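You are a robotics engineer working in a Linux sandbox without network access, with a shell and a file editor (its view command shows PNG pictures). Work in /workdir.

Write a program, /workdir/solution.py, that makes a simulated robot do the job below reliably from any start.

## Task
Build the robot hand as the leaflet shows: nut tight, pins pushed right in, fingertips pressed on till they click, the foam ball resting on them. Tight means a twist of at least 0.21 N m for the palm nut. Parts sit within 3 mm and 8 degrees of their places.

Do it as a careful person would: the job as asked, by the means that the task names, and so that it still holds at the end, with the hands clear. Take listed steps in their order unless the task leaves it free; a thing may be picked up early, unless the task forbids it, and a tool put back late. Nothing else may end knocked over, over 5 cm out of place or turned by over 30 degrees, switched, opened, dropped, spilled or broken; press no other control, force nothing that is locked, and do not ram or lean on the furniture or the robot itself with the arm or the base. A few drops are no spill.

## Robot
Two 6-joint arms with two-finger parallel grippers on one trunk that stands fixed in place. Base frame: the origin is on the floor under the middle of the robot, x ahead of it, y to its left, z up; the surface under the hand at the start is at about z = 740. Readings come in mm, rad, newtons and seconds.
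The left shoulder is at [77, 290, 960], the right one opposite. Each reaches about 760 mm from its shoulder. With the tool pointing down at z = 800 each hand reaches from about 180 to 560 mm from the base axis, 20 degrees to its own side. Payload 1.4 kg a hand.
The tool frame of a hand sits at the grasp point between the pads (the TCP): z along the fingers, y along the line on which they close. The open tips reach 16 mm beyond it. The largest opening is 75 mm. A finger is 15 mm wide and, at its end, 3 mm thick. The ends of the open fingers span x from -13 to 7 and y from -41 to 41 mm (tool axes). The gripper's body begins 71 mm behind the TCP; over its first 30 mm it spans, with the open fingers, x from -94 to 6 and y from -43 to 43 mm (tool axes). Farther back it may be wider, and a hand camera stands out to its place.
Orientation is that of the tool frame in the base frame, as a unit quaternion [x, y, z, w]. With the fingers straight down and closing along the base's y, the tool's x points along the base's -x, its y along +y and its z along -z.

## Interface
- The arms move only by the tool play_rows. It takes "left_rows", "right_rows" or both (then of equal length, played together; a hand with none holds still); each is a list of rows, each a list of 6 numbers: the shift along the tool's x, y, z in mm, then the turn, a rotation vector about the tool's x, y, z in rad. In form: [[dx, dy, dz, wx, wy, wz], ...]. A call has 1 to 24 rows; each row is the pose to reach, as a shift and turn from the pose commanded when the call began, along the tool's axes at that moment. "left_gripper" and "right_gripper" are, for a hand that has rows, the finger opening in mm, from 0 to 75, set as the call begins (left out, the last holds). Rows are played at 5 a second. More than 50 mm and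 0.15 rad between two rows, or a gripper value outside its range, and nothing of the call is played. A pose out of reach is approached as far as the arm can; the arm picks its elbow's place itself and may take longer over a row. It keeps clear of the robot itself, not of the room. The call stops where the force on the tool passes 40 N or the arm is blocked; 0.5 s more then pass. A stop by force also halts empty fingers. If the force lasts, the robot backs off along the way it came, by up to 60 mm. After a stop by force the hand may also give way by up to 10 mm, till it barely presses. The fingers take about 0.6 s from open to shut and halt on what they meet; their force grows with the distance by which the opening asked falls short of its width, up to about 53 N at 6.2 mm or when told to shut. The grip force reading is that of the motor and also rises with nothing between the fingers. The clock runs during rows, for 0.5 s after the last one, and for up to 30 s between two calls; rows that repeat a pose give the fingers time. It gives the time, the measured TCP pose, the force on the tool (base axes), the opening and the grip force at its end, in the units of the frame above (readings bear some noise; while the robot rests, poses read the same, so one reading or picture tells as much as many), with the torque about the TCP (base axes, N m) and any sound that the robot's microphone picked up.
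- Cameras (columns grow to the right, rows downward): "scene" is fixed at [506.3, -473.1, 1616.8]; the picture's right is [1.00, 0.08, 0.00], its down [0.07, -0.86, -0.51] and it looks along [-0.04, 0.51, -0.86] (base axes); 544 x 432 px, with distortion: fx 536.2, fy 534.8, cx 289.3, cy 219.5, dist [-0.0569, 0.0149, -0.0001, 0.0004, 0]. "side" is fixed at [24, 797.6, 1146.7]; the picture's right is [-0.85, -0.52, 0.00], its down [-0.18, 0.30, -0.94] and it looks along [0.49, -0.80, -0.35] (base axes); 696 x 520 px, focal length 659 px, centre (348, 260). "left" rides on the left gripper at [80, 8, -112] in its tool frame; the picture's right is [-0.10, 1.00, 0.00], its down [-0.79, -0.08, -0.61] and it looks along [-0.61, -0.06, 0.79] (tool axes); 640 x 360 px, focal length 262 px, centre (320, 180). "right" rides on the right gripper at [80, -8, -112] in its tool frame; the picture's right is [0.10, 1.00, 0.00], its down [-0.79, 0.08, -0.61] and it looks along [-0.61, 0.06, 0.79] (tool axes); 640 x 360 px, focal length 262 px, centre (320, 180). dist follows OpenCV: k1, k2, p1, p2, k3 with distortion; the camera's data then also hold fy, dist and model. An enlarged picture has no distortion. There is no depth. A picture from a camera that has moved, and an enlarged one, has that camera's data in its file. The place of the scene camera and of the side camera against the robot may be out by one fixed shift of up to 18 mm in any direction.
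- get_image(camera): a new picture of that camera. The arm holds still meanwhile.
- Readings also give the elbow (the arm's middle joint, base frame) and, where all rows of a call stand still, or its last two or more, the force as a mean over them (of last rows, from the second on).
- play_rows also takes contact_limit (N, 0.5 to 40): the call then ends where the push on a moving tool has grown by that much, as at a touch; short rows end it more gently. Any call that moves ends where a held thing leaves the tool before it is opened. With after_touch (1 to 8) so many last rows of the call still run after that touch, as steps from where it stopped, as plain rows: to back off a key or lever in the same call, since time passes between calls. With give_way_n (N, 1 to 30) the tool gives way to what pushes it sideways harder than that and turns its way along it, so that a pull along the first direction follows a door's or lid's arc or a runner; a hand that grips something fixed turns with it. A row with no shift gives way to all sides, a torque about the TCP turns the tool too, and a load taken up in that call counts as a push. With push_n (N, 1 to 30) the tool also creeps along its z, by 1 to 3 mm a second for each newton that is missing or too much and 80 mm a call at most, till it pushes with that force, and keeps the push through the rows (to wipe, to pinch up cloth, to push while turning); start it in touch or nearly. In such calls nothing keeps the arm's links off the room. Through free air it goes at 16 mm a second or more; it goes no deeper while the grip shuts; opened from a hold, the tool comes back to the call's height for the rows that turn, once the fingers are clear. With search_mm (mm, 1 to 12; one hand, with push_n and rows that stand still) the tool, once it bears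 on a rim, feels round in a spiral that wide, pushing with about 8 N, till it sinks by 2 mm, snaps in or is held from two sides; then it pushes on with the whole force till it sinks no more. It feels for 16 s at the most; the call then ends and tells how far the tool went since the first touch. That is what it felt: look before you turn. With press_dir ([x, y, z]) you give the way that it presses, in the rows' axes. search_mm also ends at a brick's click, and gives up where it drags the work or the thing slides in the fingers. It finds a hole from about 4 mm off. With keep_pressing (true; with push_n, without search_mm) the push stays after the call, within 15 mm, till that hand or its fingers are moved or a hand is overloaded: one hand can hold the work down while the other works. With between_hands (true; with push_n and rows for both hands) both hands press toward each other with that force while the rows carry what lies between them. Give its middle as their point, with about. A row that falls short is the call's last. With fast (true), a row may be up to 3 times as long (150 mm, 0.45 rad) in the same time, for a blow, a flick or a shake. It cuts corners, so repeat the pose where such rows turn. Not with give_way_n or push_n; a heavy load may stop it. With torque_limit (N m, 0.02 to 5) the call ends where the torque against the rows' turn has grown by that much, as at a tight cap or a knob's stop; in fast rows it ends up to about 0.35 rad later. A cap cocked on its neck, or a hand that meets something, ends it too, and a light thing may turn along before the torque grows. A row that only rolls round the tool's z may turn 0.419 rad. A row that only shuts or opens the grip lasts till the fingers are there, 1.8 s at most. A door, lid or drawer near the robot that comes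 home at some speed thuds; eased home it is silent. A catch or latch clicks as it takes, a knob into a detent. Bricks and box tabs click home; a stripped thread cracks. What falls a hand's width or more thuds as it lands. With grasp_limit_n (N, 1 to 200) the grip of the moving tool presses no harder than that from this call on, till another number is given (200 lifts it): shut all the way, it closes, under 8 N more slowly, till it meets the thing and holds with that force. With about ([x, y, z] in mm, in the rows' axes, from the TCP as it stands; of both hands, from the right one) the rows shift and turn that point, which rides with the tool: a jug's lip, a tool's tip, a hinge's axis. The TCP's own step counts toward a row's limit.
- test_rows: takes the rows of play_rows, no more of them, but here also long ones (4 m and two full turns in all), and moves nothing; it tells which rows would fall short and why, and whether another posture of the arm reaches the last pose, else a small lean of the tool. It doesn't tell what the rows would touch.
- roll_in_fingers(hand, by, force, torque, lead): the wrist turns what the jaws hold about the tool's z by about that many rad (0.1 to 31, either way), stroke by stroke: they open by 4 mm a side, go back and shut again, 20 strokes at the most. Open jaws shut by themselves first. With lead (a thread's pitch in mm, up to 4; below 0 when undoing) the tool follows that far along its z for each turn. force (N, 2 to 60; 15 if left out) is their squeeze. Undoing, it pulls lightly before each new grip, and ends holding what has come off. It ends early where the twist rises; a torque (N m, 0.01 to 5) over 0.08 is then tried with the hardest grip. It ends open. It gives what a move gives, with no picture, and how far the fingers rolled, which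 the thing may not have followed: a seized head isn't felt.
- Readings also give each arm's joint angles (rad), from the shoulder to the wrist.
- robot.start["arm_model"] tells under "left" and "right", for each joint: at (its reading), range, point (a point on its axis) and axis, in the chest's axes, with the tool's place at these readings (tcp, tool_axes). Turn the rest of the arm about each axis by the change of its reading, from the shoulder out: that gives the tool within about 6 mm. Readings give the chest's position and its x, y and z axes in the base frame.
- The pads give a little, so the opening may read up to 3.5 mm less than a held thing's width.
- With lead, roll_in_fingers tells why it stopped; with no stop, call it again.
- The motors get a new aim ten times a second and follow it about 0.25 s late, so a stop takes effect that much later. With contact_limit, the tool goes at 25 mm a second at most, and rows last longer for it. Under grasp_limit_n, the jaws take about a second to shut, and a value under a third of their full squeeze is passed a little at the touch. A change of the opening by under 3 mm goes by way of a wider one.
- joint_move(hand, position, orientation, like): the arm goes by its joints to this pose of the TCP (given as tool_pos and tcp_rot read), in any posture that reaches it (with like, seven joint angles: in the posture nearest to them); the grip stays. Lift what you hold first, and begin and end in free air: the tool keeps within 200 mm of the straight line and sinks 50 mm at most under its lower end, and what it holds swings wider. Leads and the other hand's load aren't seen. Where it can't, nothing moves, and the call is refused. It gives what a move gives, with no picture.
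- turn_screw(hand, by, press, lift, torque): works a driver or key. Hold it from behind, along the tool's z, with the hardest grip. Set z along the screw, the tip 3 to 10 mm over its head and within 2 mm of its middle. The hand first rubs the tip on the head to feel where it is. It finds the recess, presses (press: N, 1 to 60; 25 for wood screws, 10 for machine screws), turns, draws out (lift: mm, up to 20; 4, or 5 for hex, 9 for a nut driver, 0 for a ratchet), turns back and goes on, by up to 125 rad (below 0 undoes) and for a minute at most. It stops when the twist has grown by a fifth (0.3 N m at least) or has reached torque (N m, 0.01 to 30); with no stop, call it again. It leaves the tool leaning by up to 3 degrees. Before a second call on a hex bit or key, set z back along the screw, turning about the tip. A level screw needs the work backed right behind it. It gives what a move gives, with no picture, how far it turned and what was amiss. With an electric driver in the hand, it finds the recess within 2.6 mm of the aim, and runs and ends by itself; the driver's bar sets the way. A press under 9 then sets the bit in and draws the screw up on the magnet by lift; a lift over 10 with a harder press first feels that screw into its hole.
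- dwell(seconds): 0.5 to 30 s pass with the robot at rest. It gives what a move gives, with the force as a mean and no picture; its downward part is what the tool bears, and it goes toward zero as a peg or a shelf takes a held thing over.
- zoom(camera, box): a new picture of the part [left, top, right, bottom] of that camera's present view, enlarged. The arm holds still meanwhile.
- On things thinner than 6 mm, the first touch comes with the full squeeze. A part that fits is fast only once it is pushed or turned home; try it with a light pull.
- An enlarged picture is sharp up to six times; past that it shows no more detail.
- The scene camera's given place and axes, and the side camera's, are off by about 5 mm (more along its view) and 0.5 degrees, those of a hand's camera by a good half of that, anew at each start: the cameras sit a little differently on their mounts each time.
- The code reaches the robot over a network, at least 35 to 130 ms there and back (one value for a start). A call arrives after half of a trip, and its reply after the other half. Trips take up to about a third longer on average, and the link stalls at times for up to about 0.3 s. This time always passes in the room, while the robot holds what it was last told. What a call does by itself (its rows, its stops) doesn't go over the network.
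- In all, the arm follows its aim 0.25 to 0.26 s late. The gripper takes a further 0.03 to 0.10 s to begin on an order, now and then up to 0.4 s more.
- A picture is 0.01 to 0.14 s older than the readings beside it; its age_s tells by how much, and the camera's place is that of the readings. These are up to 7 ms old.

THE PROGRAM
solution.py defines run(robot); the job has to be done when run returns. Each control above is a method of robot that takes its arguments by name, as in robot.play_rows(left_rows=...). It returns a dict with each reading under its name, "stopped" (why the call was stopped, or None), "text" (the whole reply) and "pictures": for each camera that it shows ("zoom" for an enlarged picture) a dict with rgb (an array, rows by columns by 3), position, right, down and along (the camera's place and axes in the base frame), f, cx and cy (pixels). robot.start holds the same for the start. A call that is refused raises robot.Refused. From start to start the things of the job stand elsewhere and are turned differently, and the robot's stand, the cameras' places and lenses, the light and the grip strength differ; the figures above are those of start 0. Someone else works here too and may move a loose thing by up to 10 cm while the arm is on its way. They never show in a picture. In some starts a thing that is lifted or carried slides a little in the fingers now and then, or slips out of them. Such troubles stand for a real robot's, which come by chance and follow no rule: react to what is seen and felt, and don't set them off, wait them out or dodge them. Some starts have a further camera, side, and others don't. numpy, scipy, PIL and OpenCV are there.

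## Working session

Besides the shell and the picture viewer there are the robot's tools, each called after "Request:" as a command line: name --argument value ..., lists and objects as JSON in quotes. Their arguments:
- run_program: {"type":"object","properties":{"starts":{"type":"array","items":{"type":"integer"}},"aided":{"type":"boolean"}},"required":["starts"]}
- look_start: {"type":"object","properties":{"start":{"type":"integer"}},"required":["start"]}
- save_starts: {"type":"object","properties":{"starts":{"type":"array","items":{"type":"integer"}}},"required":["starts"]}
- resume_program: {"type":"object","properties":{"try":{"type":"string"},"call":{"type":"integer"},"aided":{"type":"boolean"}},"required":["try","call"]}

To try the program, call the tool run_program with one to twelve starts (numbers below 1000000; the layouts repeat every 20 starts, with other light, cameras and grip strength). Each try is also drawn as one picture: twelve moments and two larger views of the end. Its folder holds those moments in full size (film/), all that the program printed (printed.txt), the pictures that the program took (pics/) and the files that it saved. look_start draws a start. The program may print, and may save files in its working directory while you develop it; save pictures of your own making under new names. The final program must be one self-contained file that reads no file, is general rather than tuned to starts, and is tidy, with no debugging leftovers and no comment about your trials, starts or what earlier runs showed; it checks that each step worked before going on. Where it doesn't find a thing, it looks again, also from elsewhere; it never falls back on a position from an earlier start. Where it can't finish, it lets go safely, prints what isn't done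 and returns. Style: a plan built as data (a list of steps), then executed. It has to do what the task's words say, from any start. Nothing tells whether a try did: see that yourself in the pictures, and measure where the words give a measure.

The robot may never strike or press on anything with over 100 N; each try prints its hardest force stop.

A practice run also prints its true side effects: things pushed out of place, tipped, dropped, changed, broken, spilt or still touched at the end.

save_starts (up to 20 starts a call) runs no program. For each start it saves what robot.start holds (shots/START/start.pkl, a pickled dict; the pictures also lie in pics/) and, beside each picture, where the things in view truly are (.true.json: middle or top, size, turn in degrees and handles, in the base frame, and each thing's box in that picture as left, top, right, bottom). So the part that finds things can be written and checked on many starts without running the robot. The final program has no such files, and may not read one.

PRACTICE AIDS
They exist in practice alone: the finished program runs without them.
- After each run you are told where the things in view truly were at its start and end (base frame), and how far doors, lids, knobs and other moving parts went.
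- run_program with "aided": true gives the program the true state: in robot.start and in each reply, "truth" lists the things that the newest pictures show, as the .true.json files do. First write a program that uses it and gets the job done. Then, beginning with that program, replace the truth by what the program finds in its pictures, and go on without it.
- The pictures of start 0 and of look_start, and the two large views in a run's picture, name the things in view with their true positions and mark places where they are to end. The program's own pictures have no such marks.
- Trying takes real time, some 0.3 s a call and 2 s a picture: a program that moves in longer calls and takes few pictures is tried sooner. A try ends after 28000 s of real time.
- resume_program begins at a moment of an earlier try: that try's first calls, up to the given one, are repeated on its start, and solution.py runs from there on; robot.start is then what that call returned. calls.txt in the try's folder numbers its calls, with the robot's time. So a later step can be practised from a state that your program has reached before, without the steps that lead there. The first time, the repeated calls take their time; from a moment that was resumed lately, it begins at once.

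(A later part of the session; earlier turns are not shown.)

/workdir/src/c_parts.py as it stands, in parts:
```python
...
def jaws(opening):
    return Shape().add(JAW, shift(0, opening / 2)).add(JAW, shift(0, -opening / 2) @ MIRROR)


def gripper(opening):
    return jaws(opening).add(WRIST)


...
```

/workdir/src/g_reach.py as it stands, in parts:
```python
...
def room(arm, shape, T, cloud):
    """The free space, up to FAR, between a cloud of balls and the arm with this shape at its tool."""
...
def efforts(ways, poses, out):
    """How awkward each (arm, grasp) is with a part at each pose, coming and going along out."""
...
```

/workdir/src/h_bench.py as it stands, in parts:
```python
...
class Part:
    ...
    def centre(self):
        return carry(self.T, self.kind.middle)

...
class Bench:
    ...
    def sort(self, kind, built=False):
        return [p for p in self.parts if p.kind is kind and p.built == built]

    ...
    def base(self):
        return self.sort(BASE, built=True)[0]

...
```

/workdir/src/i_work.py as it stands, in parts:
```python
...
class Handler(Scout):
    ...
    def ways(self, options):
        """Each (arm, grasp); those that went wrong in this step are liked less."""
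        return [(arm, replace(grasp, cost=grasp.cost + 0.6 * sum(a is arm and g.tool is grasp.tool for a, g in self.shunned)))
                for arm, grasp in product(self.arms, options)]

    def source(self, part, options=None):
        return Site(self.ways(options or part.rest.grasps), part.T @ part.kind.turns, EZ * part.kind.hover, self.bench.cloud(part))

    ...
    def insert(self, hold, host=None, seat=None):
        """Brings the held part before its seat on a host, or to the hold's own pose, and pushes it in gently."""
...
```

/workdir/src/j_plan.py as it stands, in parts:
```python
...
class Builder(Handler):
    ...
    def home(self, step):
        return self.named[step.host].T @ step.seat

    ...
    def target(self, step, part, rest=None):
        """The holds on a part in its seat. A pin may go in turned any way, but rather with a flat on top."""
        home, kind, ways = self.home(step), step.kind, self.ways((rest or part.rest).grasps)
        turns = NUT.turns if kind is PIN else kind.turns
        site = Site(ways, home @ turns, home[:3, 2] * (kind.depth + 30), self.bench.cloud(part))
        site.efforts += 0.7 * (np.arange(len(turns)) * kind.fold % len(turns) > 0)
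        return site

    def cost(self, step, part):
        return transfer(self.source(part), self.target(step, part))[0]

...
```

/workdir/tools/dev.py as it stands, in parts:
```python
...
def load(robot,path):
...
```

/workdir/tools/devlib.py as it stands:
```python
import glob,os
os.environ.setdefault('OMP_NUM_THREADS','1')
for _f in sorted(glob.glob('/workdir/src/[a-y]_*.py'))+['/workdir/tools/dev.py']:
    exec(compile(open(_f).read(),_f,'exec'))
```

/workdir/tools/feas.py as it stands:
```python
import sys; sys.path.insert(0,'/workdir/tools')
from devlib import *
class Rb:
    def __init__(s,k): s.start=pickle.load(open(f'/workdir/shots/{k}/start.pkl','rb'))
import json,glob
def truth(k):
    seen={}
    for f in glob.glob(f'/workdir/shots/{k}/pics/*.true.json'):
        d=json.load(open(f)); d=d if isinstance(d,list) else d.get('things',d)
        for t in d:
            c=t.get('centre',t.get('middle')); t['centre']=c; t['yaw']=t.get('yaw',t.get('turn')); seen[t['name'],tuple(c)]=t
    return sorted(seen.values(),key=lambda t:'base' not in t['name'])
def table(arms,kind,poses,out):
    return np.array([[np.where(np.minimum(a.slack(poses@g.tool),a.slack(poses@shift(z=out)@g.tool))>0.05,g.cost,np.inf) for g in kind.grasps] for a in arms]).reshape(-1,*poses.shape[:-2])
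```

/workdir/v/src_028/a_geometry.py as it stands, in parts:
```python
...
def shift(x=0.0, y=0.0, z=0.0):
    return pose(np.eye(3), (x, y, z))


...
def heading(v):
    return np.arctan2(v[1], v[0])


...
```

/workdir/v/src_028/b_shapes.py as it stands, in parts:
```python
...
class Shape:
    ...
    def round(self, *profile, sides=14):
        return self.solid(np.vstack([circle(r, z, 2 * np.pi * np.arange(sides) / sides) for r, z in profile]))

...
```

```bash
cd /workdir; cat src/g_reach.py; cat tools/dry.py
```

```text
# ---------------------------------------------------------------- reach, room and routes

FAR = 30.0
BOARD = np.array([80, 0, -15])


def room(arm, shape, T, cloud):
    """The free space, up to FAR, between a cloud of balls and the arm with this shape at its tool."""
    cloud = np.vstack([cloud, arm.neighbour])
    local, points = carry(inv(T), cloud[:, :3]), shape.points()
    pad = FAR + cloud[:, 3:]
    near = ((local > points.min(0) - pad) & (local < points.max(0) + pad)).all(1)
    free = (shape.distance(local[near]) - cloud[near, 3] - 4 * (local[near, 2] < -60)).min() if near.any() else FAR
    links = arm.chain.links(arm.rough_joints(T))
    read = links[-1] @ arm.chain.tool
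    elbow, knuckle, hinge = (carry(T @ inv(read) @ links[j], arm.chain.points[j]) for j in (2, 3, 4))
    motor, high = hinge + 0.75 * (hinge - carry(T, arm.chain.wrist)), cloud[cloud[:, 2] > TABLE + 70]
    for bone in (elbow - knuckle, motor - knuckle):
        along = np.clip((high[:, :3] - knuckle) @ bone / (bone @ bone), 0, 1)
        free = min(free, (np.linalg.norm(high[:, :3] - knuckle - np.outer(along, bone), axis=1) - high[:, 3]).min() - 48)
    above = carry(T, points[points[:, 2] < -40])[:, 2].min() - TABLE
    before = (carry(read, points) - arm.chain.points[0] - BOARD)[:, ::2].max(1).min() - 20
    return min(FAR, free, above, before)


@dataclass
class Hold:
    """An arm that has a part, at one of its like poses, in a grasp."""
    arm: Arm
    grasp: Grasp
    T: np.ndarray
    opening: float
    hover: float
    cost: float


def efforts(ways, poses, out):
    """How awkward each (arm, grasp) is with a part at each pose, coming and going along out."""
    table = []
    for arm, grasp in ways:
        tools = poses @ grasp.tool
        q = arm.rough_joints(tools)
        above = (tools[..., 2, :3] @ WRIST.points().T).min(-1) + tools[..., 2, 3] > TABLE + 2
        tools[..., :3, 3] += out
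        slack = np.minimum(arm.chain.slack(q), arm.slack(tools))
        bend = ((q - (arm.chain.low + arm.chain.high) / 2)[..., 4:] ** 2) @ (0.2, 0.03)
        square = np.abs((tools[..., :3, 1] * unit(out)).sum(-1)) < 0.2
        cost = grasp.cost / 2 + 8 * np.maximum(0.25 - slack, 0) ** 2 + bend
        table.append(np.where((square | grasp.skew) & above & (slack > 0.05), cost, np.inf))
    return np.array(table)


class Site:
    """The holds on a part at any of some poses, for each (arm, grasp)."""

    def __init__(self, ways, poses, out, cloud):
        self.ways, self.poses, self.out, self.cloud = ways, poses, out, cloud
        self.efforts, self.known = efforts(ways, poses, out), {}

    def best(self, way):
        """The best hold of a way that leaves room, or None."""
        if way not in self.known:
            self.known[way] = None
            for k in np.argsort(self.efforts[way])[:48]:
                if self.efforts[way, k] < self.cost(way):
                    self._try(way, k)
        return self.known[way]

    def cost(self, way):
        return self.best(way).cost if self.best(way) else np.inf

    def choice(self):
        return self.best(min(range(len(self.ways)), key=self.cost))

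    def _try(self, way, k):
        arm, grasp = self.ways[way]
        for play, penalty in ((20, 0), (9, 0.15)):
            shape, free = gripper(grasp.width + play).add(jaws(grasp.width)), FAR
            for share, rise, sway in ((0, 0, 0), (1, 0, 6), (0.25, 0, 0), (0.55, 0, 0), (1, 35, 6), (1, 80, 6)):
                if free > 1:
                    T = shift(*self.out * share + EZ * rise) @ self.poses[k] @ grasp.tool
                    free = min(free, room(arm, shape, T, self.cloud) - sway)
            cost = self.efforts[way, k] + penalty + 0.03 * max(7 - free, 0) ** 2
            if free > 1 and cost < self.cost(way):
                self.known[way] = Hold(arm, grasp, self.poses[k], grasp.width + play, self.out[2], cost)
            if free > 5:
                break


def transfer(source, target):
    """The least cost of taking a part from one site to another in one grasp, and the two holds."""
    bounds = source.efforts.min(1) + target.efforts.min(1)
    found = np.inf, None, None
    for way in np.argsort(bounds):
        if bounds[way] < found[0] and source.best(way) and source.cost(way) + target.cost(way) < found[0]:
            found = source.cost(way) + target.cost(way), source.best(way), target.best(way)
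    return found


def toll(poses, *ends):
    """The cost of carrying a part between each pose and the ends."""
    return sum(0.001 * np.linalg.norm((poses - T)[..., :2, 3], axis=-1) for T in ends)


def relay(source, target, stops):
    """The like for a way over one of the stops, where the grasp or the arm changes; gives the first leg."""
    between = efforts(source.ways, stops, source.out).min(2)
    bounds = sum((between.T + [site.cost(way) for way in range(len(site.ways))]).min(1) for site in (source, target))
    ends = source.poses[0], target.poses[0]
    tolls = toll(stops[:, 0], *ends) - toll(*ends)
    found, bounds = (np.inf, None, None), bounds + tolls
    for tries, k in enumerate(np.argsort(bounds)[:60]):
        if bounds[k] + 0.02 * tries >= found[0]:
            break
        stop = Site(source.ways, stops[k], source.out, source.cloud)
        first, take, leave = transfer(source, stop)
        found = min(found, (first + transfer(stop, target)[0] + tolls[k], take, leave), key=lambda leg: leg[0])
    return found


def paced(arm, stops, step):
    """Rows of joint angles through the stops, gentle at both ends."""
    fine = np.vstack([np.linspace(a, b, 8, endpoint=False) for a, b in zip(stops, stops[1:])] + [stops[-1]])
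    poses = [arm.chain.forward(q) for q in fine]
    marks = np.cumsum([0] + [max(np.divide(gap(a, b), (step, 0.14))) + 1e-6 for a, b in zip(poses, poses[1:])])
    speeds = np.r_[0.4, 0.8, np.ones(max(0, int(marks[-1] - 1.5))), 0.8, 0.4, 0.1]
    wanted = np.cumsum(speeds) / speeds.sum() * marks[-1]
    return np.array([np.interp(wanted, marks, angles) for angles in fine.T]).T


def route(arm, goal, shape, cloud):
    """A path of joint angles to goal that keeps clear: straight, or higher and nearer to the arm's foot.

    A held part is kept low over the table for as long as there is room.
    """
    ends = [arm.goal, goal]
    end_room = [room(arm, shape, T, cloud) for T in ends]

    def raised(T, rise, draw):
        inward = np.r_[unit(arm.chain.foot - T[:2, 3]), 0]
        moved = shift(*inward * min(draw, max(np.linalg.norm(arm.chain.foot - T[:2, 3]) - 250, 0)) + EZ * rise) @ T
        leaning = spun(moved, moved[:3, 3], np.cross(EZ, inward), range(0, 70, 4))
        return next((M for M in leaning if arm.slack(M) > min(0, arm.slack(T) - 0.01)), T)

    def shortfall(T):
        wanted = min(20, *(free - 1.5 + 0.1 * gap(T, end)[0] for free, end in zip(end_room, ends)))
        return max(0.0, wanted - room(arm, shape, T, cloud)) / max(wanted, 6)

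    def ways():
        back, top = (ends[0] - goal)[:3, 3], max(T[2, 3] for T in ends)
        for rise, short in product((0, 30), (100, 150)):
            if arm.held and back[2] + rise < -30 and np.linalg.norm(back[:2]) > short:
                beside = shift(*unit(back[:2]) * short) @ goal
                yield raised(ends[0], rise, 0), raised(beside, back[2] + rise, 0), raised(beside, rise, 0)
        for rise, draw in sorted(product((0, 40, 80, 130, 190), (0, -60, 70, 150)), key=lambda d: np.abs(d).sum()):
            sides = [[raised(T, share * (top + rise - T[2, 3]), drawn) for share, drawn in ((0.7, 0), (1, draw))] for T in ends]
            yield *sides[0], *sides[1][::-1]

    tried = []
    for between in ways():
        if arm.slack(np.array(between)).min() < min(0, arm.slack(np.array(ends)).min() - 0.01):
            continue
        stops = [arm.joints(T) for T in (ends[0], *between, goal)]
        lack = max(shortfall(arm.true(q)) for q in paced(arm, stops, 18.0))
        tried.append((lack, stops))
        if lack == 0:
            break
    lack, stops = min(tried, key=lambda pair: pair[0])
    if lack > 0.7:
        raise Setback(f"no clear way for the {arm.side} arm")
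    return paced(arm, stops, arm.held.kind.pace if arm.held else 36.0)
"""kinematic dry run of the plan: perfect arm, perfect sight"""
import sys; sys.path.insert(0,'/workdir/tools')
import devlib
from feas import *
class Fake:
    class Refused(Exception): pass
    def __init__(s,k): s.start=Rb(k).start; s.r=dict(s.start); s.n=0; s.rows=0; s.turned=0; s.looks=0; s.cmd={}
    def play_rows(s,**k):
        s.n+=1; r=s.r=dict(s.r); r['stopped']=None; r['text']=r['heard']='click'
        side='left' if 'left_rows' in k else 'right'; s.rows+=len(k[side+'_rows'])
        T=s.cmd[side]=s.cmd.get(side,pose(Rotation.from_quat(r[side+'_tcp_rot']).as_matrix(),r[side+'_tool_pos']))@from_row(np.array(k[side+'_rows'][-1]))
        arm=s.w.arms[side=='right']; q=arm.chain.inverse(T); S=T
        if np.isnan(q).any() or (q<arm.chain.low).any() or (q>arm.chain.high).any(): print('   command out of reach',q.round(2).tolist(),s.w.todo[0].text)
        q0=q
        for _ in range(6): q0=q-arm.strain(q0,arm.load)
        T=arm.chain.forward(q0)
        if gap(S,T)[1]>.2: print('   lag',gap(S,T))
        r[side+'_tcp_rot']=Rotation.from_matrix(T[:3,:3]).as_quat(); r[side+'_tool_pos']=T[:3,3]; r['clock']=s.rows*.2+s.n*.6
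        g=k.get(side+'_gripper')
        if g is not None: r[side+'_grip_width']=g if g else s.w.way[1].width-1
        if 'torque_limit' in k: s.turned+=.14*len(k[side+'_rows'])
        r[side+'_torque']=[0,0,0.6 if s.turned>10 else 0.05]
        return r
def look(self,centre=None,radius=None): self.robot.looks=getattr(self.robot,'looks',0)+1; return Fit(self.T@self.camera,None)
Arm.look=look
Bench.measure=lambda self,arm,view,parts,prior,*a,**k:Fit(prior.T,prior.doubt,.9,100)
Scout.calibrate=lambda s,a:None
def dry(k,verbose=False,bench=None):
    r=Fake(k); w=r.w=Builder(r,make_plan()); w.todo=w.todo[1:]
    w.bench=bench or pickle.load(open(f'/workdir/v/bench_{k}.pkl','rb'))
    w.bench.area=np.ones(GRID.shape[:2],bool)
    devlib.LOGF[0]=sys.stdout if verbose else open(f'/workdir/v/dry_{k}.txt','w')
    w.ATTEMPTS=1
    t0=time.time(); sb=w.work()
    print(k,'left',len(w.todo),'calls',r.n,'looks',r.looks,'t',round(r.r['clock']),'cpu',round(time.time()-t0),flush=True)
    w.robot=None
    for a in w.arms: a.robot=None
    pickle.dump(w,open(f'/workdir/v/end_{k}.pkl','wb'))
    if sb: import traceback; print('   ',' < '.join(f.name for f in traceback.extract_tb(sb.__traceback__)[::-1]))
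if __name__=='__main__':
    for k in sys.argv[1:]: dry(int(k),len(sys.argv)==2)
```

```bash
cd /workdir; cat src/j_plan.py
```

```text
# ---------------------------------------------------------------- where to build

ROUND = [turn(EZ * k * THIRD) for k in range(3)]
CUP, DECK, PALM, CRADLE = shift(23, 0, 30), shift(z=72), shift(z=8), shift(z=106.5)
SOCKET, EYELET = shift(53, 0, 7.2), shift(53, -15.4, 21) @ QUARTER @ FLAT


def site_costs(handler, places, yaws):
    """How awkward the job is with the wrist base at each place and yaw, and which parts are in the way there."""
    bench, arms = handler.bench, handler.arms
    decks = np.array([standing(*place, yaw) @ DECK for place in places for yaw in yaws])
    hand = np.vstack([PLATE.skin, *(carry(third @ SOCKET, FINGER.skin) for third in ROUND)])
    hull, near = gripper(40).skin(16), shift(280, 0, TABLE + 95) @ DOWN

    def seating(options, seat, out):
        homes, ways, cramped = np.array([decks @ third @ seat for third in ROUND]), list(product(arms, options)), []
        read = {arm: arm.chain.forward(arm.rough_joints(near)) @ inv(near) @ homes for arm in arms}
        for arm, grasp in ways:
            shape, tools = gripper(grasp.width + 9), (grasp.tool, shift(*out) @ grasp.tool)
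            points = np.vstack([carry(T, hull) for T in tools])
            points = points[carry(homes[0, 0], points)[:, 2] < bench.board[2] + 15]
            rear = (read[arm][:, :len(yaws), 0, :3] @ points.T).min(2, initial=0)
            clear = read[arm][..., 0, 3] + np.tile(rear, len(places)) - bench.board[0]
            fits = all(shape.distance(carry(inv(seat @ T), hand)).min() > 2 for T in tools)
            cramped.append(np.where(fits & (clear > 29), np.maximum(55 - clear, 0) ** 2 / 500, np.inf))
        return efforts(ways, homes, homes[..., :3, :3] @ out) + cramped

    def picking(part):
        radius, height = (72, 115) if part.kind in (MOTOR, PLATE, NUT) else (84, 200)
        source = handler.source(part)
        table = np.full((len(source.ways), len(places)), np.inf)
        for way, k in np.argwhere(source.efforts < 1):
            if k % 3 == 0 or part.kind.fold < 24:
                points = carry(source.poses[k] @ source.ways[way][1].tool, hull)
                clear = cdist(places, points[points[:, 2] < TABLE + height, :2]).min(1) > radius
                table[way, clear] = np.minimum(table[way, clear], max(source.efforts[way, k], source.cost(way)))
        table[:, cdist(places, carry(part.T, part.kind.skin)[:, :2]).min(1) < 76] = np.inf
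        return table

    sockets = seating(FINGER.grasps, SOCKET, 54 * EZ)
    fingers = np.array([(np.repeat(picking(f), len(yaws), 1)[:, None] + sockets).min(0) for f in bench.sort(FINGER)])
    hops = (sockets[:, :, None] + sockets[:, None]).min(0)
    fingers = np.minimum(fingers, (fingers[:, :, None] + hops).min(1) + DETOUR)
    costs = np.min([fingers[order, range(3)].sum(0) for order in permutations(range(3))], axis=0)
    costs += seating(PIN.grasps, EYELET, 58 * EZ).min(0).sum(0)
    costs += np.minimum(seating(CLAMPS, EYELET, FINGER.hover * EX).min(0), 3).sum(0) / 2
    strokes = efforts([(arm, NUT.grasps[0]) for arm in arms], decks[::len(yaws), None] @ PALM @ NUT.turns, (NUT.hover + 20) * EZ)
    sweep = np.isfinite(strokes).sum(2).max(0)
    blocked = {p: np.isinf(picking(p).min(0)) for p in bench.parts if p.kind not in (BASE, FINGER)}
    extra = np.where(sweep > 8, 0.15 * np.maximum(15 - sweep, 0), np.inf) + 0.2 * sum(blocked.values())
    costs = costs.reshape(len(places), -1)
    nudged = np.minimum(np.maximum(np.roll(costs, 1, 1), np.roll(costs, -1, 1)), costs + 8)
    return 0.6 * costs + 0.4 * nudged + extra[:, None], blocked


# ---------------------------------------------------------------- the job

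@dataclass(eq=False)
class Step:
    """An action of the Builder. Most concern a named part of a kind, which has its seat on a named host."""
    text: str
    action: callable
    name: str = None
    kind: Kind = None
    host: str = None
    seat: np.ndarray = None


class Builder(Handler):
    ATTEMPTS = 7

    def __init__(self, robot, plan):
        super().__init__(robot)
        self.plan, self.todo, self.named = plan, list(plan), {}

    def home(self, step):
        return self.named[step.host].T @ step.seat

    def wake(self, step):
        for arm in self.arms:
            arm.find_camera()
        view = self.overview()
        fit = find(view, BASE, BASE.rests, self.bench.area, height=12)
        if fit.score > FOUND:
            self.scene = view.T = shift(z=TABLE - fit.T[2, 3]) @ view.T
        self.bench.discover(view, KINDS)
        self.bench.chart(view)

    def take_bearings(self, step):
        self.muster([BASE])
        base = self.named[BASE.name] = self.bench.base
        base.T = standing(*base.centre[:2], heading(base.T[:3, 0]))
        for arm in sorted(self.arms, key=lambda a: a not in self.out):
            self.calibrate(arm)

    def count_parts(self, step):
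        self.muster(KINDS)

    def set_base(self, step):
        """Stands the wrist base where both arms can work all round it, and clears that place first."""
        self.muster(KINDS)
        bench, base = self.bench, self.bench.base
        places = GRID[::7, ::7][bench.margin[::7, ::7] > 78]
        places = np.vstack([base.T[:2, 3], places[(places[:, 0] > 300) & (np.linalg.norm(places, axis=1) < 600)]])
        yaws = heading(base.T[:3, 0]) + np.arange(0, THIRD, 10 * DEG)
        costs, blocked = site_costs(self, places, yaws)
        middle = np.mean([part.centre[:2] for part in bench.parts], axis=0)
        costs += 0.001 * cdist(places, places[:1]) + (cdist(places, [middle]) / 500) ** 2
        costs[0, 0] -= 0.4
        place, yaw = np.unravel_index(costs.argmin(), costs.shape)
        site = standing(*places[place], yaws[yaw])
        for part in (p for p in blocked if blocked[p][place]):
            self.put_aside(part, reserved=[balls(carry(site, Shape().round((82, 0), (82, 190)).skin(12)), 2)])
        if place or yaw:
            self.put_down(self.fetch(base, lambda _: Site(self.ways(BASE.grasps), site @ BASE.turns, EZ * BASE.hover, bench.cloud(base))))

    def target(self, step, part, rest=None):
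        """The holds on a part in its seat. A pin may go in turned any way, but rather with a flat on top."""
        home, kind, ways = self.home(step), step.kind, self.ways((rest or part.rest).grasps)
        turns = NUT.turns if kind is PIN else kind.turns
        site = Site(ways, home @ turns, home[:3, 2] * (kind.depth + 30), self.bench.cloud(part))
        site.efforts += 0.7 * (np.arange(len(turns)) * kind.fold % len(turns) > 0)
        return site

    def cost(self, step, part):
        return transfer(self.source(part), self.target(step, part))[0]

    def detour(self, step, part, stop):
        """The cost if a finger is first stood in the socket of a later step and gripped anew there."""
        if step.kind is not FINGER or stop is step:
            return np.inf
        return self.cost(stop, part) + transfer(*(self.target(s, part, UPRIGHT) for s in (stop, step)))[0] + DETOUR

    def alike(self, step):
        return [s for s in self.todo if s.kind is step.kind and s.action is step.action]

    def allot(self, steps):
        """The least cost of doing like steps with the loose parts, and the part for the first of them."""
        self.muster([steps[0].kind])
        parts = self.bench.sort(steps[0].kind)
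        costs = np.array([[min(self.cost(s, p), self.detour(s, p, steps[-1]), 9) for s in steps] for p in parts])
        costs[:, 0] = [-99 if gap(p.T, self.home(steps[0]))[0] < 20 else 1.01 * cost for p, cost in zip(parts, costs[:, 0])]
        total, order = min((costs[order, range(len(steps))].sum(), order) for order in permutations(range(len(parts))))
        return total, parts[order[0]]

    def number_sockets(self, step):
        """Lets that socket come last which serves best as a stop for the other fingers."""
        steps, plate = [s for s in self.todo if s.kind is FINGER], self.named[PLATE.name]
        plate.T = plate.T @ ROUND[np.argmin([self.allot(steps[k:] + steps[:k])[0] for k in range(3)])]

    def mount_finger(self, step):
        """Mounts a finger, by way of a free socket if it has fallen or if no one grasp serves."""
        if step.name in self.named:
            return self.mount(step)
        self.muster([FINGER])
        free = [s for s in self.alike(step) if all(gap(p.T, self.home(s))[0] > 20 for p in self.bench.sort(FINGER))]
        for part in (p for p in self.bench.sort(FINGER) if p.rest is not UPRIGHT):
            self.lodge(min(free, key=lambda s: (self.cost(s, part), self.target(s, part).choice() is None)), part)
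            return self.mount_finger(step)
        part = self.allot(self.alike(step))[1]
        stop = min(free, key=partial(self.detour, step, part), default=step)
        if self.detour(step, part, stop) < self.cost(step, part):
            self.lodge(stop, part)
        self.mount(step, part)

    def lodge(self, step, part):
        """Stands a finger in the socket of a step for the time being."""
        try:
            self.mount(step, part)
        finally:
            self.named.pop(step.name, part).built = False

    def mount(self, step, part=None):
        """Puts a part in its seat, and looks whether it is there."""
        if step.name not in self.named:
            part = part or self.allot(self.alike(step))[1]
            self.stand_up(part)
            hold = self.fetch(part, partial(self.target, step))
            self.insert(hold, self.named[step.host], step.seat)
            arm = hold.arm
            part.T, part.built, arm.held, self.named[step.name] = arm.T @ arm.grip.T, True, None, part
            arm.back_off()
        if step.kind is not TIP and self.offset(step) > step.kind.stages[-1][1] + 1:
            self.named.pop(step.name).built = False
            raise Setback(f"the {step.name} is not in its seat")

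    def offset(self, step):
        part = self.named[step.name]
        return self.inspect((self.out or self.arms)[0], part, nearest_like(part.kind, self.home(step), part.T))

    def tighten(self, step):
        nut = self.named[step.name]
        source = self.source(nut, NUT.grasps[:1])
        ways = [way for way in range(len(source.ways)) if source.best(way)]
        if not ways:
            raise Setback("no hand gets at the nut")
        hold = source.best(max(ways, key=lambda way: np.isfinite(source.efforts[way]).sum()))
        self.reach_for(nut, replace(hold, opening=36))
        self.screw(hold.arm, nut, max((inv(self.home(step)) @ nut.T)[2, 3], 0))
        hold.arm.retreat = shift(z=hold.hover) @ hold.arm.T
        hold.arm.back_off()
        if self.offset(step) > 1.5:
            raise Setback("the nut is not down on the plate")

    def clamp(self, step):
        """Squeezes a pin right in, with one jaw on its head and one behind its socket."""
        pin = self.named[step.name]
        hold = Site(self.ways(CLAMPS), self.home(step)[None], EZ * FINGER.hover, self.bench.cloud(pin)).choice()
        if hold:
            self.reach_for(pin, replace(hold, opening=75))
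            hold.arm.set_jaws(0)
            beyond = hold.arm.width - CLAMPED
            hold.arm.back_off()
            if abs(beyond) < 0.7:
                pin.T = nearest_like(PIN, self.home(step), pin.T)
                return
        if self.offset(step) > (0.5 if hold else 1.5):
            raise Setback(f"the {step.name} is not right in")

    def withdraw(self, step):
        for arm in self.arms:
            self.park(arm)

    def recover(self, setback):
        """Gets the hands clear and empty, and looks for what has gone astray."""
        for arm in self.arms:
            if arm.held and arm.width < 4:
                setback, arm.held = Astray("dropped", arm.held), None
                setback.part.T = arm.T
            arm.back_off()
        if isinstance(setback, Astray) and setback.part.built:
            if len(self.bench.built) == 1:
                self.todo[:] = [s for s in self.plan if s in self.todo or s.kind is BASE]
            self.search(self.bench.rediscover, setback.part.centre if all(a.sightings for a in self.arms) else None)
        elif isinstance(setback, Astray):
            self.bench.parts = [p for p in self.bench.parts if p is not setback.part]
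            self.muster([setback.part.kind], setback.part.centre)
        elif self.way:
            self.shunned.append(self.way)
        for arm in self.arms:
            if arm.held:
                self.put_back(arm)

    def work(self):
        """Does the steps in turn, each again after a setback; gives the last setback if one cannot be done."""
        setback, failed = None, []
        while self.todo and failed.count(self.todo[0]) < self.ATTEMPTS:
            try:
                if setback:
                    self.recover(setback)
                self.todo[0].action(self, self.todo[0])
                self.todo, self.shunned, setback = self.todo[1:], [], None
            except Exception as error:
                print(f"{self.todo[0].text}: {error}")
                setback, failed = error, [*failed, self.todo[0]]
        return setback


def make_plan():
    def mounting(name, kind, host, seat, action=Builder.mount):
        return Step(f"put the {name} on the {host}", action, name, kind, host, seat)

    thirds = list(zip(("first", "second", "third"), ROUND))
    nut = mounting(NUT.name, NUT, PLATE.name, PALM)
    pins = [mounting(f"{nth} pin", PIN, PLATE.name, third @ EYELET) for nth, third in thirds]
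    return [
        Step("look over the table", Builder.wake),
        Step("take the arms' bearings", Builder.take_bearings),
        Step("count the parts", Builder.count_parts),
        Step("stand the wrist base within reach", Builder.set_base, kind=BASE),
        Step("take the arms' bearings there", Builder.take_bearings, kind=BASE),
        *(mounting(f"{nth} motor", MOTOR, BASE.name, third @ CUP) for nth, third in thirds),
        mounting(PLATE.name, PLATE, BASE.name, DECK),
        nut,
        replace(nut, text="tighten the palm nut", action=Builder.tighten),
        Step("number the sockets", Builder.number_sockets),
        *(mounting(f"{nth} finger", FINGER, PLATE.name, third @ SOCKET, Builder.mount_finger) for nth, third in thirds),
        *(s for pin in pins for s in (pin, replace(pin, text=f"push the {pin.name} right in", action=Builder.clamp))),
        *(mounting(f"{nth} fingertip", TIP, f"{nth} finger", PEG) for nth, _ in thirds),
        mounting(BALL.name, BALL, PLATE.name, CRADLE),
        Step("take the hands away", Builder.withdraw),
    ]


def run(robot):
    builder = Builder(robot, make_plan())
    setback = builder.work()
    if builder.todo:
        for action in (builder.recover, builder.withdraw):
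            with suppress(Exception):
                action(setback)
        print("Not done: " + "; ".join(step.text for step in builder.todo))
    else:
        print("The hand is built.")
```

```bash
cd /workdir; (python tools/dry.py 8 9 16 17 18 19 > v/d3.txt 2>&1 &) ; cat > /tmp/p13.py <<'E'
import sys; sys.path.insert(0,'/workdir/tools')
import devlib
from feas import *
w=pickle.load(open('/workdir/v/end_13.pkl','rb'))
print(w.bench.base.T[:3,3], np.degrees(heading(w.named['palm plate'].T[:3,0])) if 'palm plate' in w.named else w.named.keys(), [a.side for a in w.out])
for step in w.plan:
    if step.kind is PIN and step.action.__name__!='clamp' and 'put' in step.text:
        part=w.bench.sort(PIN)[0]
        s=w.target(step,part)
        print(step.text, w.home(step)[:3,3].round(), w.home(step)[:3,2].round(2))
        for way in range(len(s.ways)):
            if np.isfinite(s.efforts[way].min()):
                arm,grasp=s.ways[way]; k=s.efforts[way].argmin()
                shape=gripper(grasp.width+9).add(jaws(grasp.width))
                fr=[round(room(arm,shape,shift(*s.out*share+EZ*rise)@s.poses[k]@grasp.tool,s.cloud),1) for share,rise in ((0,0),(1,0),(.25,0),(.55,0),(1,35),(1,80))]
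                print('  ',way,arm.side,round(s.efforts[way].min(),2),round(s.cost(way),2),k,list(map(float,fr)))
for p in w.bench.sort(PIN):
    s=w.source(p); print(p.centre.round(),[round(s.cost(i),2) for i in range(len(s.ways))])
E
python /tmp/p13.py
```

```text
[349.9  30.  740. ] -157.76344917875412 ['left']
put the first pin on the palm plate [295.  24. 833.] [-0.4  0.9  0. ]
   0 left 0.0 inf 0 [-13.0, -12.5, -13.0, -13.0, 13.0, 30.0]
   1 left 0.08 inf 0 [-10.2, 6.2, -10.2, -7.9, 30.0, 30.0]
   2 left 0.3 inf 0 [-8.1, 26.2, -6.8, 6.7, 30.0, 30.0]
   3 left 0.93 inf 4 [-18.9, -7.3, -18.9, -12.7, -1.7, 26.4]
   4 left 1.47 inf 4 [-19.0, 3.3, -13.2, -9.9, 6.6, 30.0]
   5 left 2.08 inf 4 [-13.7, 16.4, -11.6, -3.0, 17.0, 29.9]
   6 left 0.04 inf 0 [-12.0, -17.9, -13.0, -13.5, -2.6, 30.0]
   7 left 0.41 inf 0 [-12.8, -19.0, -12.4, -18.1, -10.2, 24.0]
   27 right 1.2 inf 2 [-19.0, -24.2, -18.9, -19.0, -16.7, 7.8]
   28 right 1.42 inf 2 [-17.8, -27.0, -15.8, -19.0, -16.6, -6.0]
   29 right 1.68 inf 22 [-5.4, -18.3, -8.0, -12.7, -12.3, 8.4]
   30 right 0.02 inf 0 [-0.0, 25.8, 1.8, 15.8, 30.0, 30.0]
   31 right 0.11 inf 0 [-6.5, 20.2, 2.0, 10.2, 30.0, 30.0]
   32 right 0.35 inf 0 [-12.5, 13.4, -6.9, 5.5, 28.7, 30.0]
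   33 right 0.75 inf 0 [-12.8, 7.2, -12.5, -7.7, 17.2, 30.0]
   34 right 1.31 inf 0 [-13.0, -4.9, -12.3, -18.7, 12.6, 30.0]
   35 right 1.97 inf 0 [-9.2, -16.2, -12.5, -16.8, 1.7, 30.0]
   36 right 0.16 inf 0 [-0.0, 26.4, 1.3, 16.7, 28.6, 30.0]
   37 right 0.38 inf 20 [-37.8, -42.7, -37.8, -38.2, -14.6, -14.2]
   38 right 0.59 inf 20 [-50.5, -58.6, -50.5, -50.5, -35.3, -6.0]
put the second pin on the palm plate [382. -15. 833.] [-0.6 -0.8  0. ]
   0 left 0.08 inf 0 [-13.0, -12.5, -13.0, -13.0, 13.0, 30.0]
   1 left 0.17 inf 0 [-10.2, 6.2, -10.2, -7.9, 30.0, 30.0]
   2 left 0.49 inf 0 [-8.1, 26.2, -6.8, 6.7, 30.0, 30.0]
   3 left 1.87 inf 5 [-19.0, -28.4, -18.8, -14.3, -28.4, 0.6]
   6 left 0.11 inf 0 [-12.0, -17.9, -13.0, -13.5, -2.6, 30.0]
   7 left 0.24 inf 0 [-12.8, -19.0, -12.4, -18.1, -10.2, 24.0]
   8 left 0.45 inf 0 [-7.1, -18.9, -12.4, -17.5, -12.5, 8.9]
   9 left 0.75 inf 0 [-6.2, -18.9, -7.6, -13.1, -13.0, -2.8]
   10 left 0.05 0.32 0 [4.0, 25.8, 9.1, 15.8, 30.0, 30.0]
   11 left 0.14 inf 0 [-6.5, 20.2, 5.5, 10.2, 30.0, 30.0]
   12 left 0.39 inf 0 [-12.5, 13.4, -6.9, 5.5, 28.7, 30.0]
   13 left 0.8 inf 0 [-12.8, 7.2, -12.5, -7.7, 17.2, 30.0]
   14 left 1.38 inf 0 [-13.0, -4.9, -12.3, -18.7, 12.6, 30.0]
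   15 left 2.05 inf 0 [-9.2, -16.2, -12.5, -16.8, 1.7, 30.0]
   16 left 0.09 0.57 0 [3.0, 30.0, 15.4, 24.2, 30.0, 30.0]
   17 left 0.32 1.16 4 [-15.2, -32.7, -9.7, -19.2, -2.7, 24.9]
   18 left 0.56 2.01 4 [-7.7, -32.5, -6.3, -16.8, -15.5, 29.5]
   19 left 0.88 inf 4 [1.6, -27.0, -0.8, -11.3, -27.0, 13.9]
   20 right 0.0 inf 0 [-13.0, -12.5, -13.0, -13.0, 13.0, 30.0]
   21 right 0.07 inf 0 [-10.2, 6.2, -10.2, -7.9, 30.0, 30.0]
   22 right 0.3 inf 0 [-8.1, 26.2, -6.8, 6.7, 30.0, 30.0]
   23 right 0.67 inf 0 [-4.9, 30.0, 8.2, 23.9, 30.0, 30.0]
   24 right 1.37 2.25 0 [1.5, 30.0, 15.2, 30.0, 30.0, 30.0]
   25 right 2.06 2.91 20 [1.7, 30.0, 14.6, 30.0, 30.0, 30.0]
   26 right 0.94 inf 1 [-13.1, -18.9, -15.5, -18.8, -8.9, 29.9]
put the third pin on the palm plate [372.  80. 833.] [ 1.  -0.1  0. ]
   10 left 0.01 0.28 0 [4.0, 25.8, 9.1, 15.8, 30.0, 30.0]
   11 left 0.08 1.01 0 [-6.5, 20.2, 5.5, 10.2, 30.0, 30.0]
   12 left 0.31 inf 0 [-12.5, 13.4, -6.9, 5.5, 28.7, 30.0]
   13 left 0.69 inf 0 [-12.8, 7.2, -12.5, -7.7, 17.2, 30.0]
   14 left 1.22 inf 0 [-13.0, -4.9, -12.3, -18.7, 12.6, 30.0]
   15 left 2.02 inf 0 [-9.2, -16.2, -12.5, -16.8, 1.7, 30.0]
   16 left 0.25 0.74 20 [3.0, 30.0, 15.3, 30.0, 30.0, 30.0]
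   20 right 0.91 inf 5 [-18.9, -19.0, -18.7, -18.7, -18.7, -11.6]
   21 right 1.34 inf 5 [-15.2, -18.3, -18.8, -19.0, -13.3, -2.3]
   26 right 0.32 inf 4 [-19.0, -19.0, -19.0, -18.9, -17.4, -8.1]
   27 right 0.29 inf 4 [-21.2, -19.2, -26.5, -27.0, -19.0, -13.2]
   28 right 0.44 inf 4 [-21.6, -37.0, -30.8, -37.8, -24.8, -17.9]
   29 right 0.73 inf 4 [-18.9, -39.8, -18.8, -23.8, -30.6, -14.8]
   30 right 0.14 inf 4 [-19.0, 3.3, -19.0, -18.0, 3.3, 24.0]
   31 right 0.16 inf 4 [-19.0, -14.7, -19.0, -18.8, -8.1, 18.2]
   32 right 0.35 inf 0 [-12.5, 13.4, -6.9, 5.5, 28.7, 30.0]
   33 right 0.72 inf 4 [-18.8, -19.0, -16.6, -18.8, -16.5, 2.6]
   34 right 1.29 inf 4 [-19.0, -19.0, -19.0, -18.9, -18.9, -5.4]
   35 right 1.92 inf 4 [-23.2, -18.9, -25.4, -21.7, -19.0, -8.8]
   36 right 0.22 inf 4 [-18.7, 19.9, -18.1, -4.4, 17.4, 28.9]
   37 right 0.38 inf 4 [-15.2, 28.1, -9.7, 7.2, 27.3, 30.0]
[253. -95. 748.] [inf, inf, inf, inf, inf, inf, inf, np.float64(0.2), np.float64(0.64), inf, inf, inf, np.float64(0.57), inf, inf, inf, inf, inf, inf, inf, inf, inf, inf, inf, inf, inf, inf, inf, inf, inf, inf, inf, inf, inf, inf, inf, inf, inf, inf, inf]
[ 266. -159.  748.] [inf, inf, inf, inf, inf, inf, inf, inf, inf, inf, inf, np.float64(0.38), inf, inf, inf, inf, inf, inf, inf, inf, inf, inf, inf, inf, inf, inf, np.float64(0.05), np.float64(0.16), np.float64(0.35), inf, inf, inf, inf, inf, inf, inf, inf, inf, inf, inf]
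```

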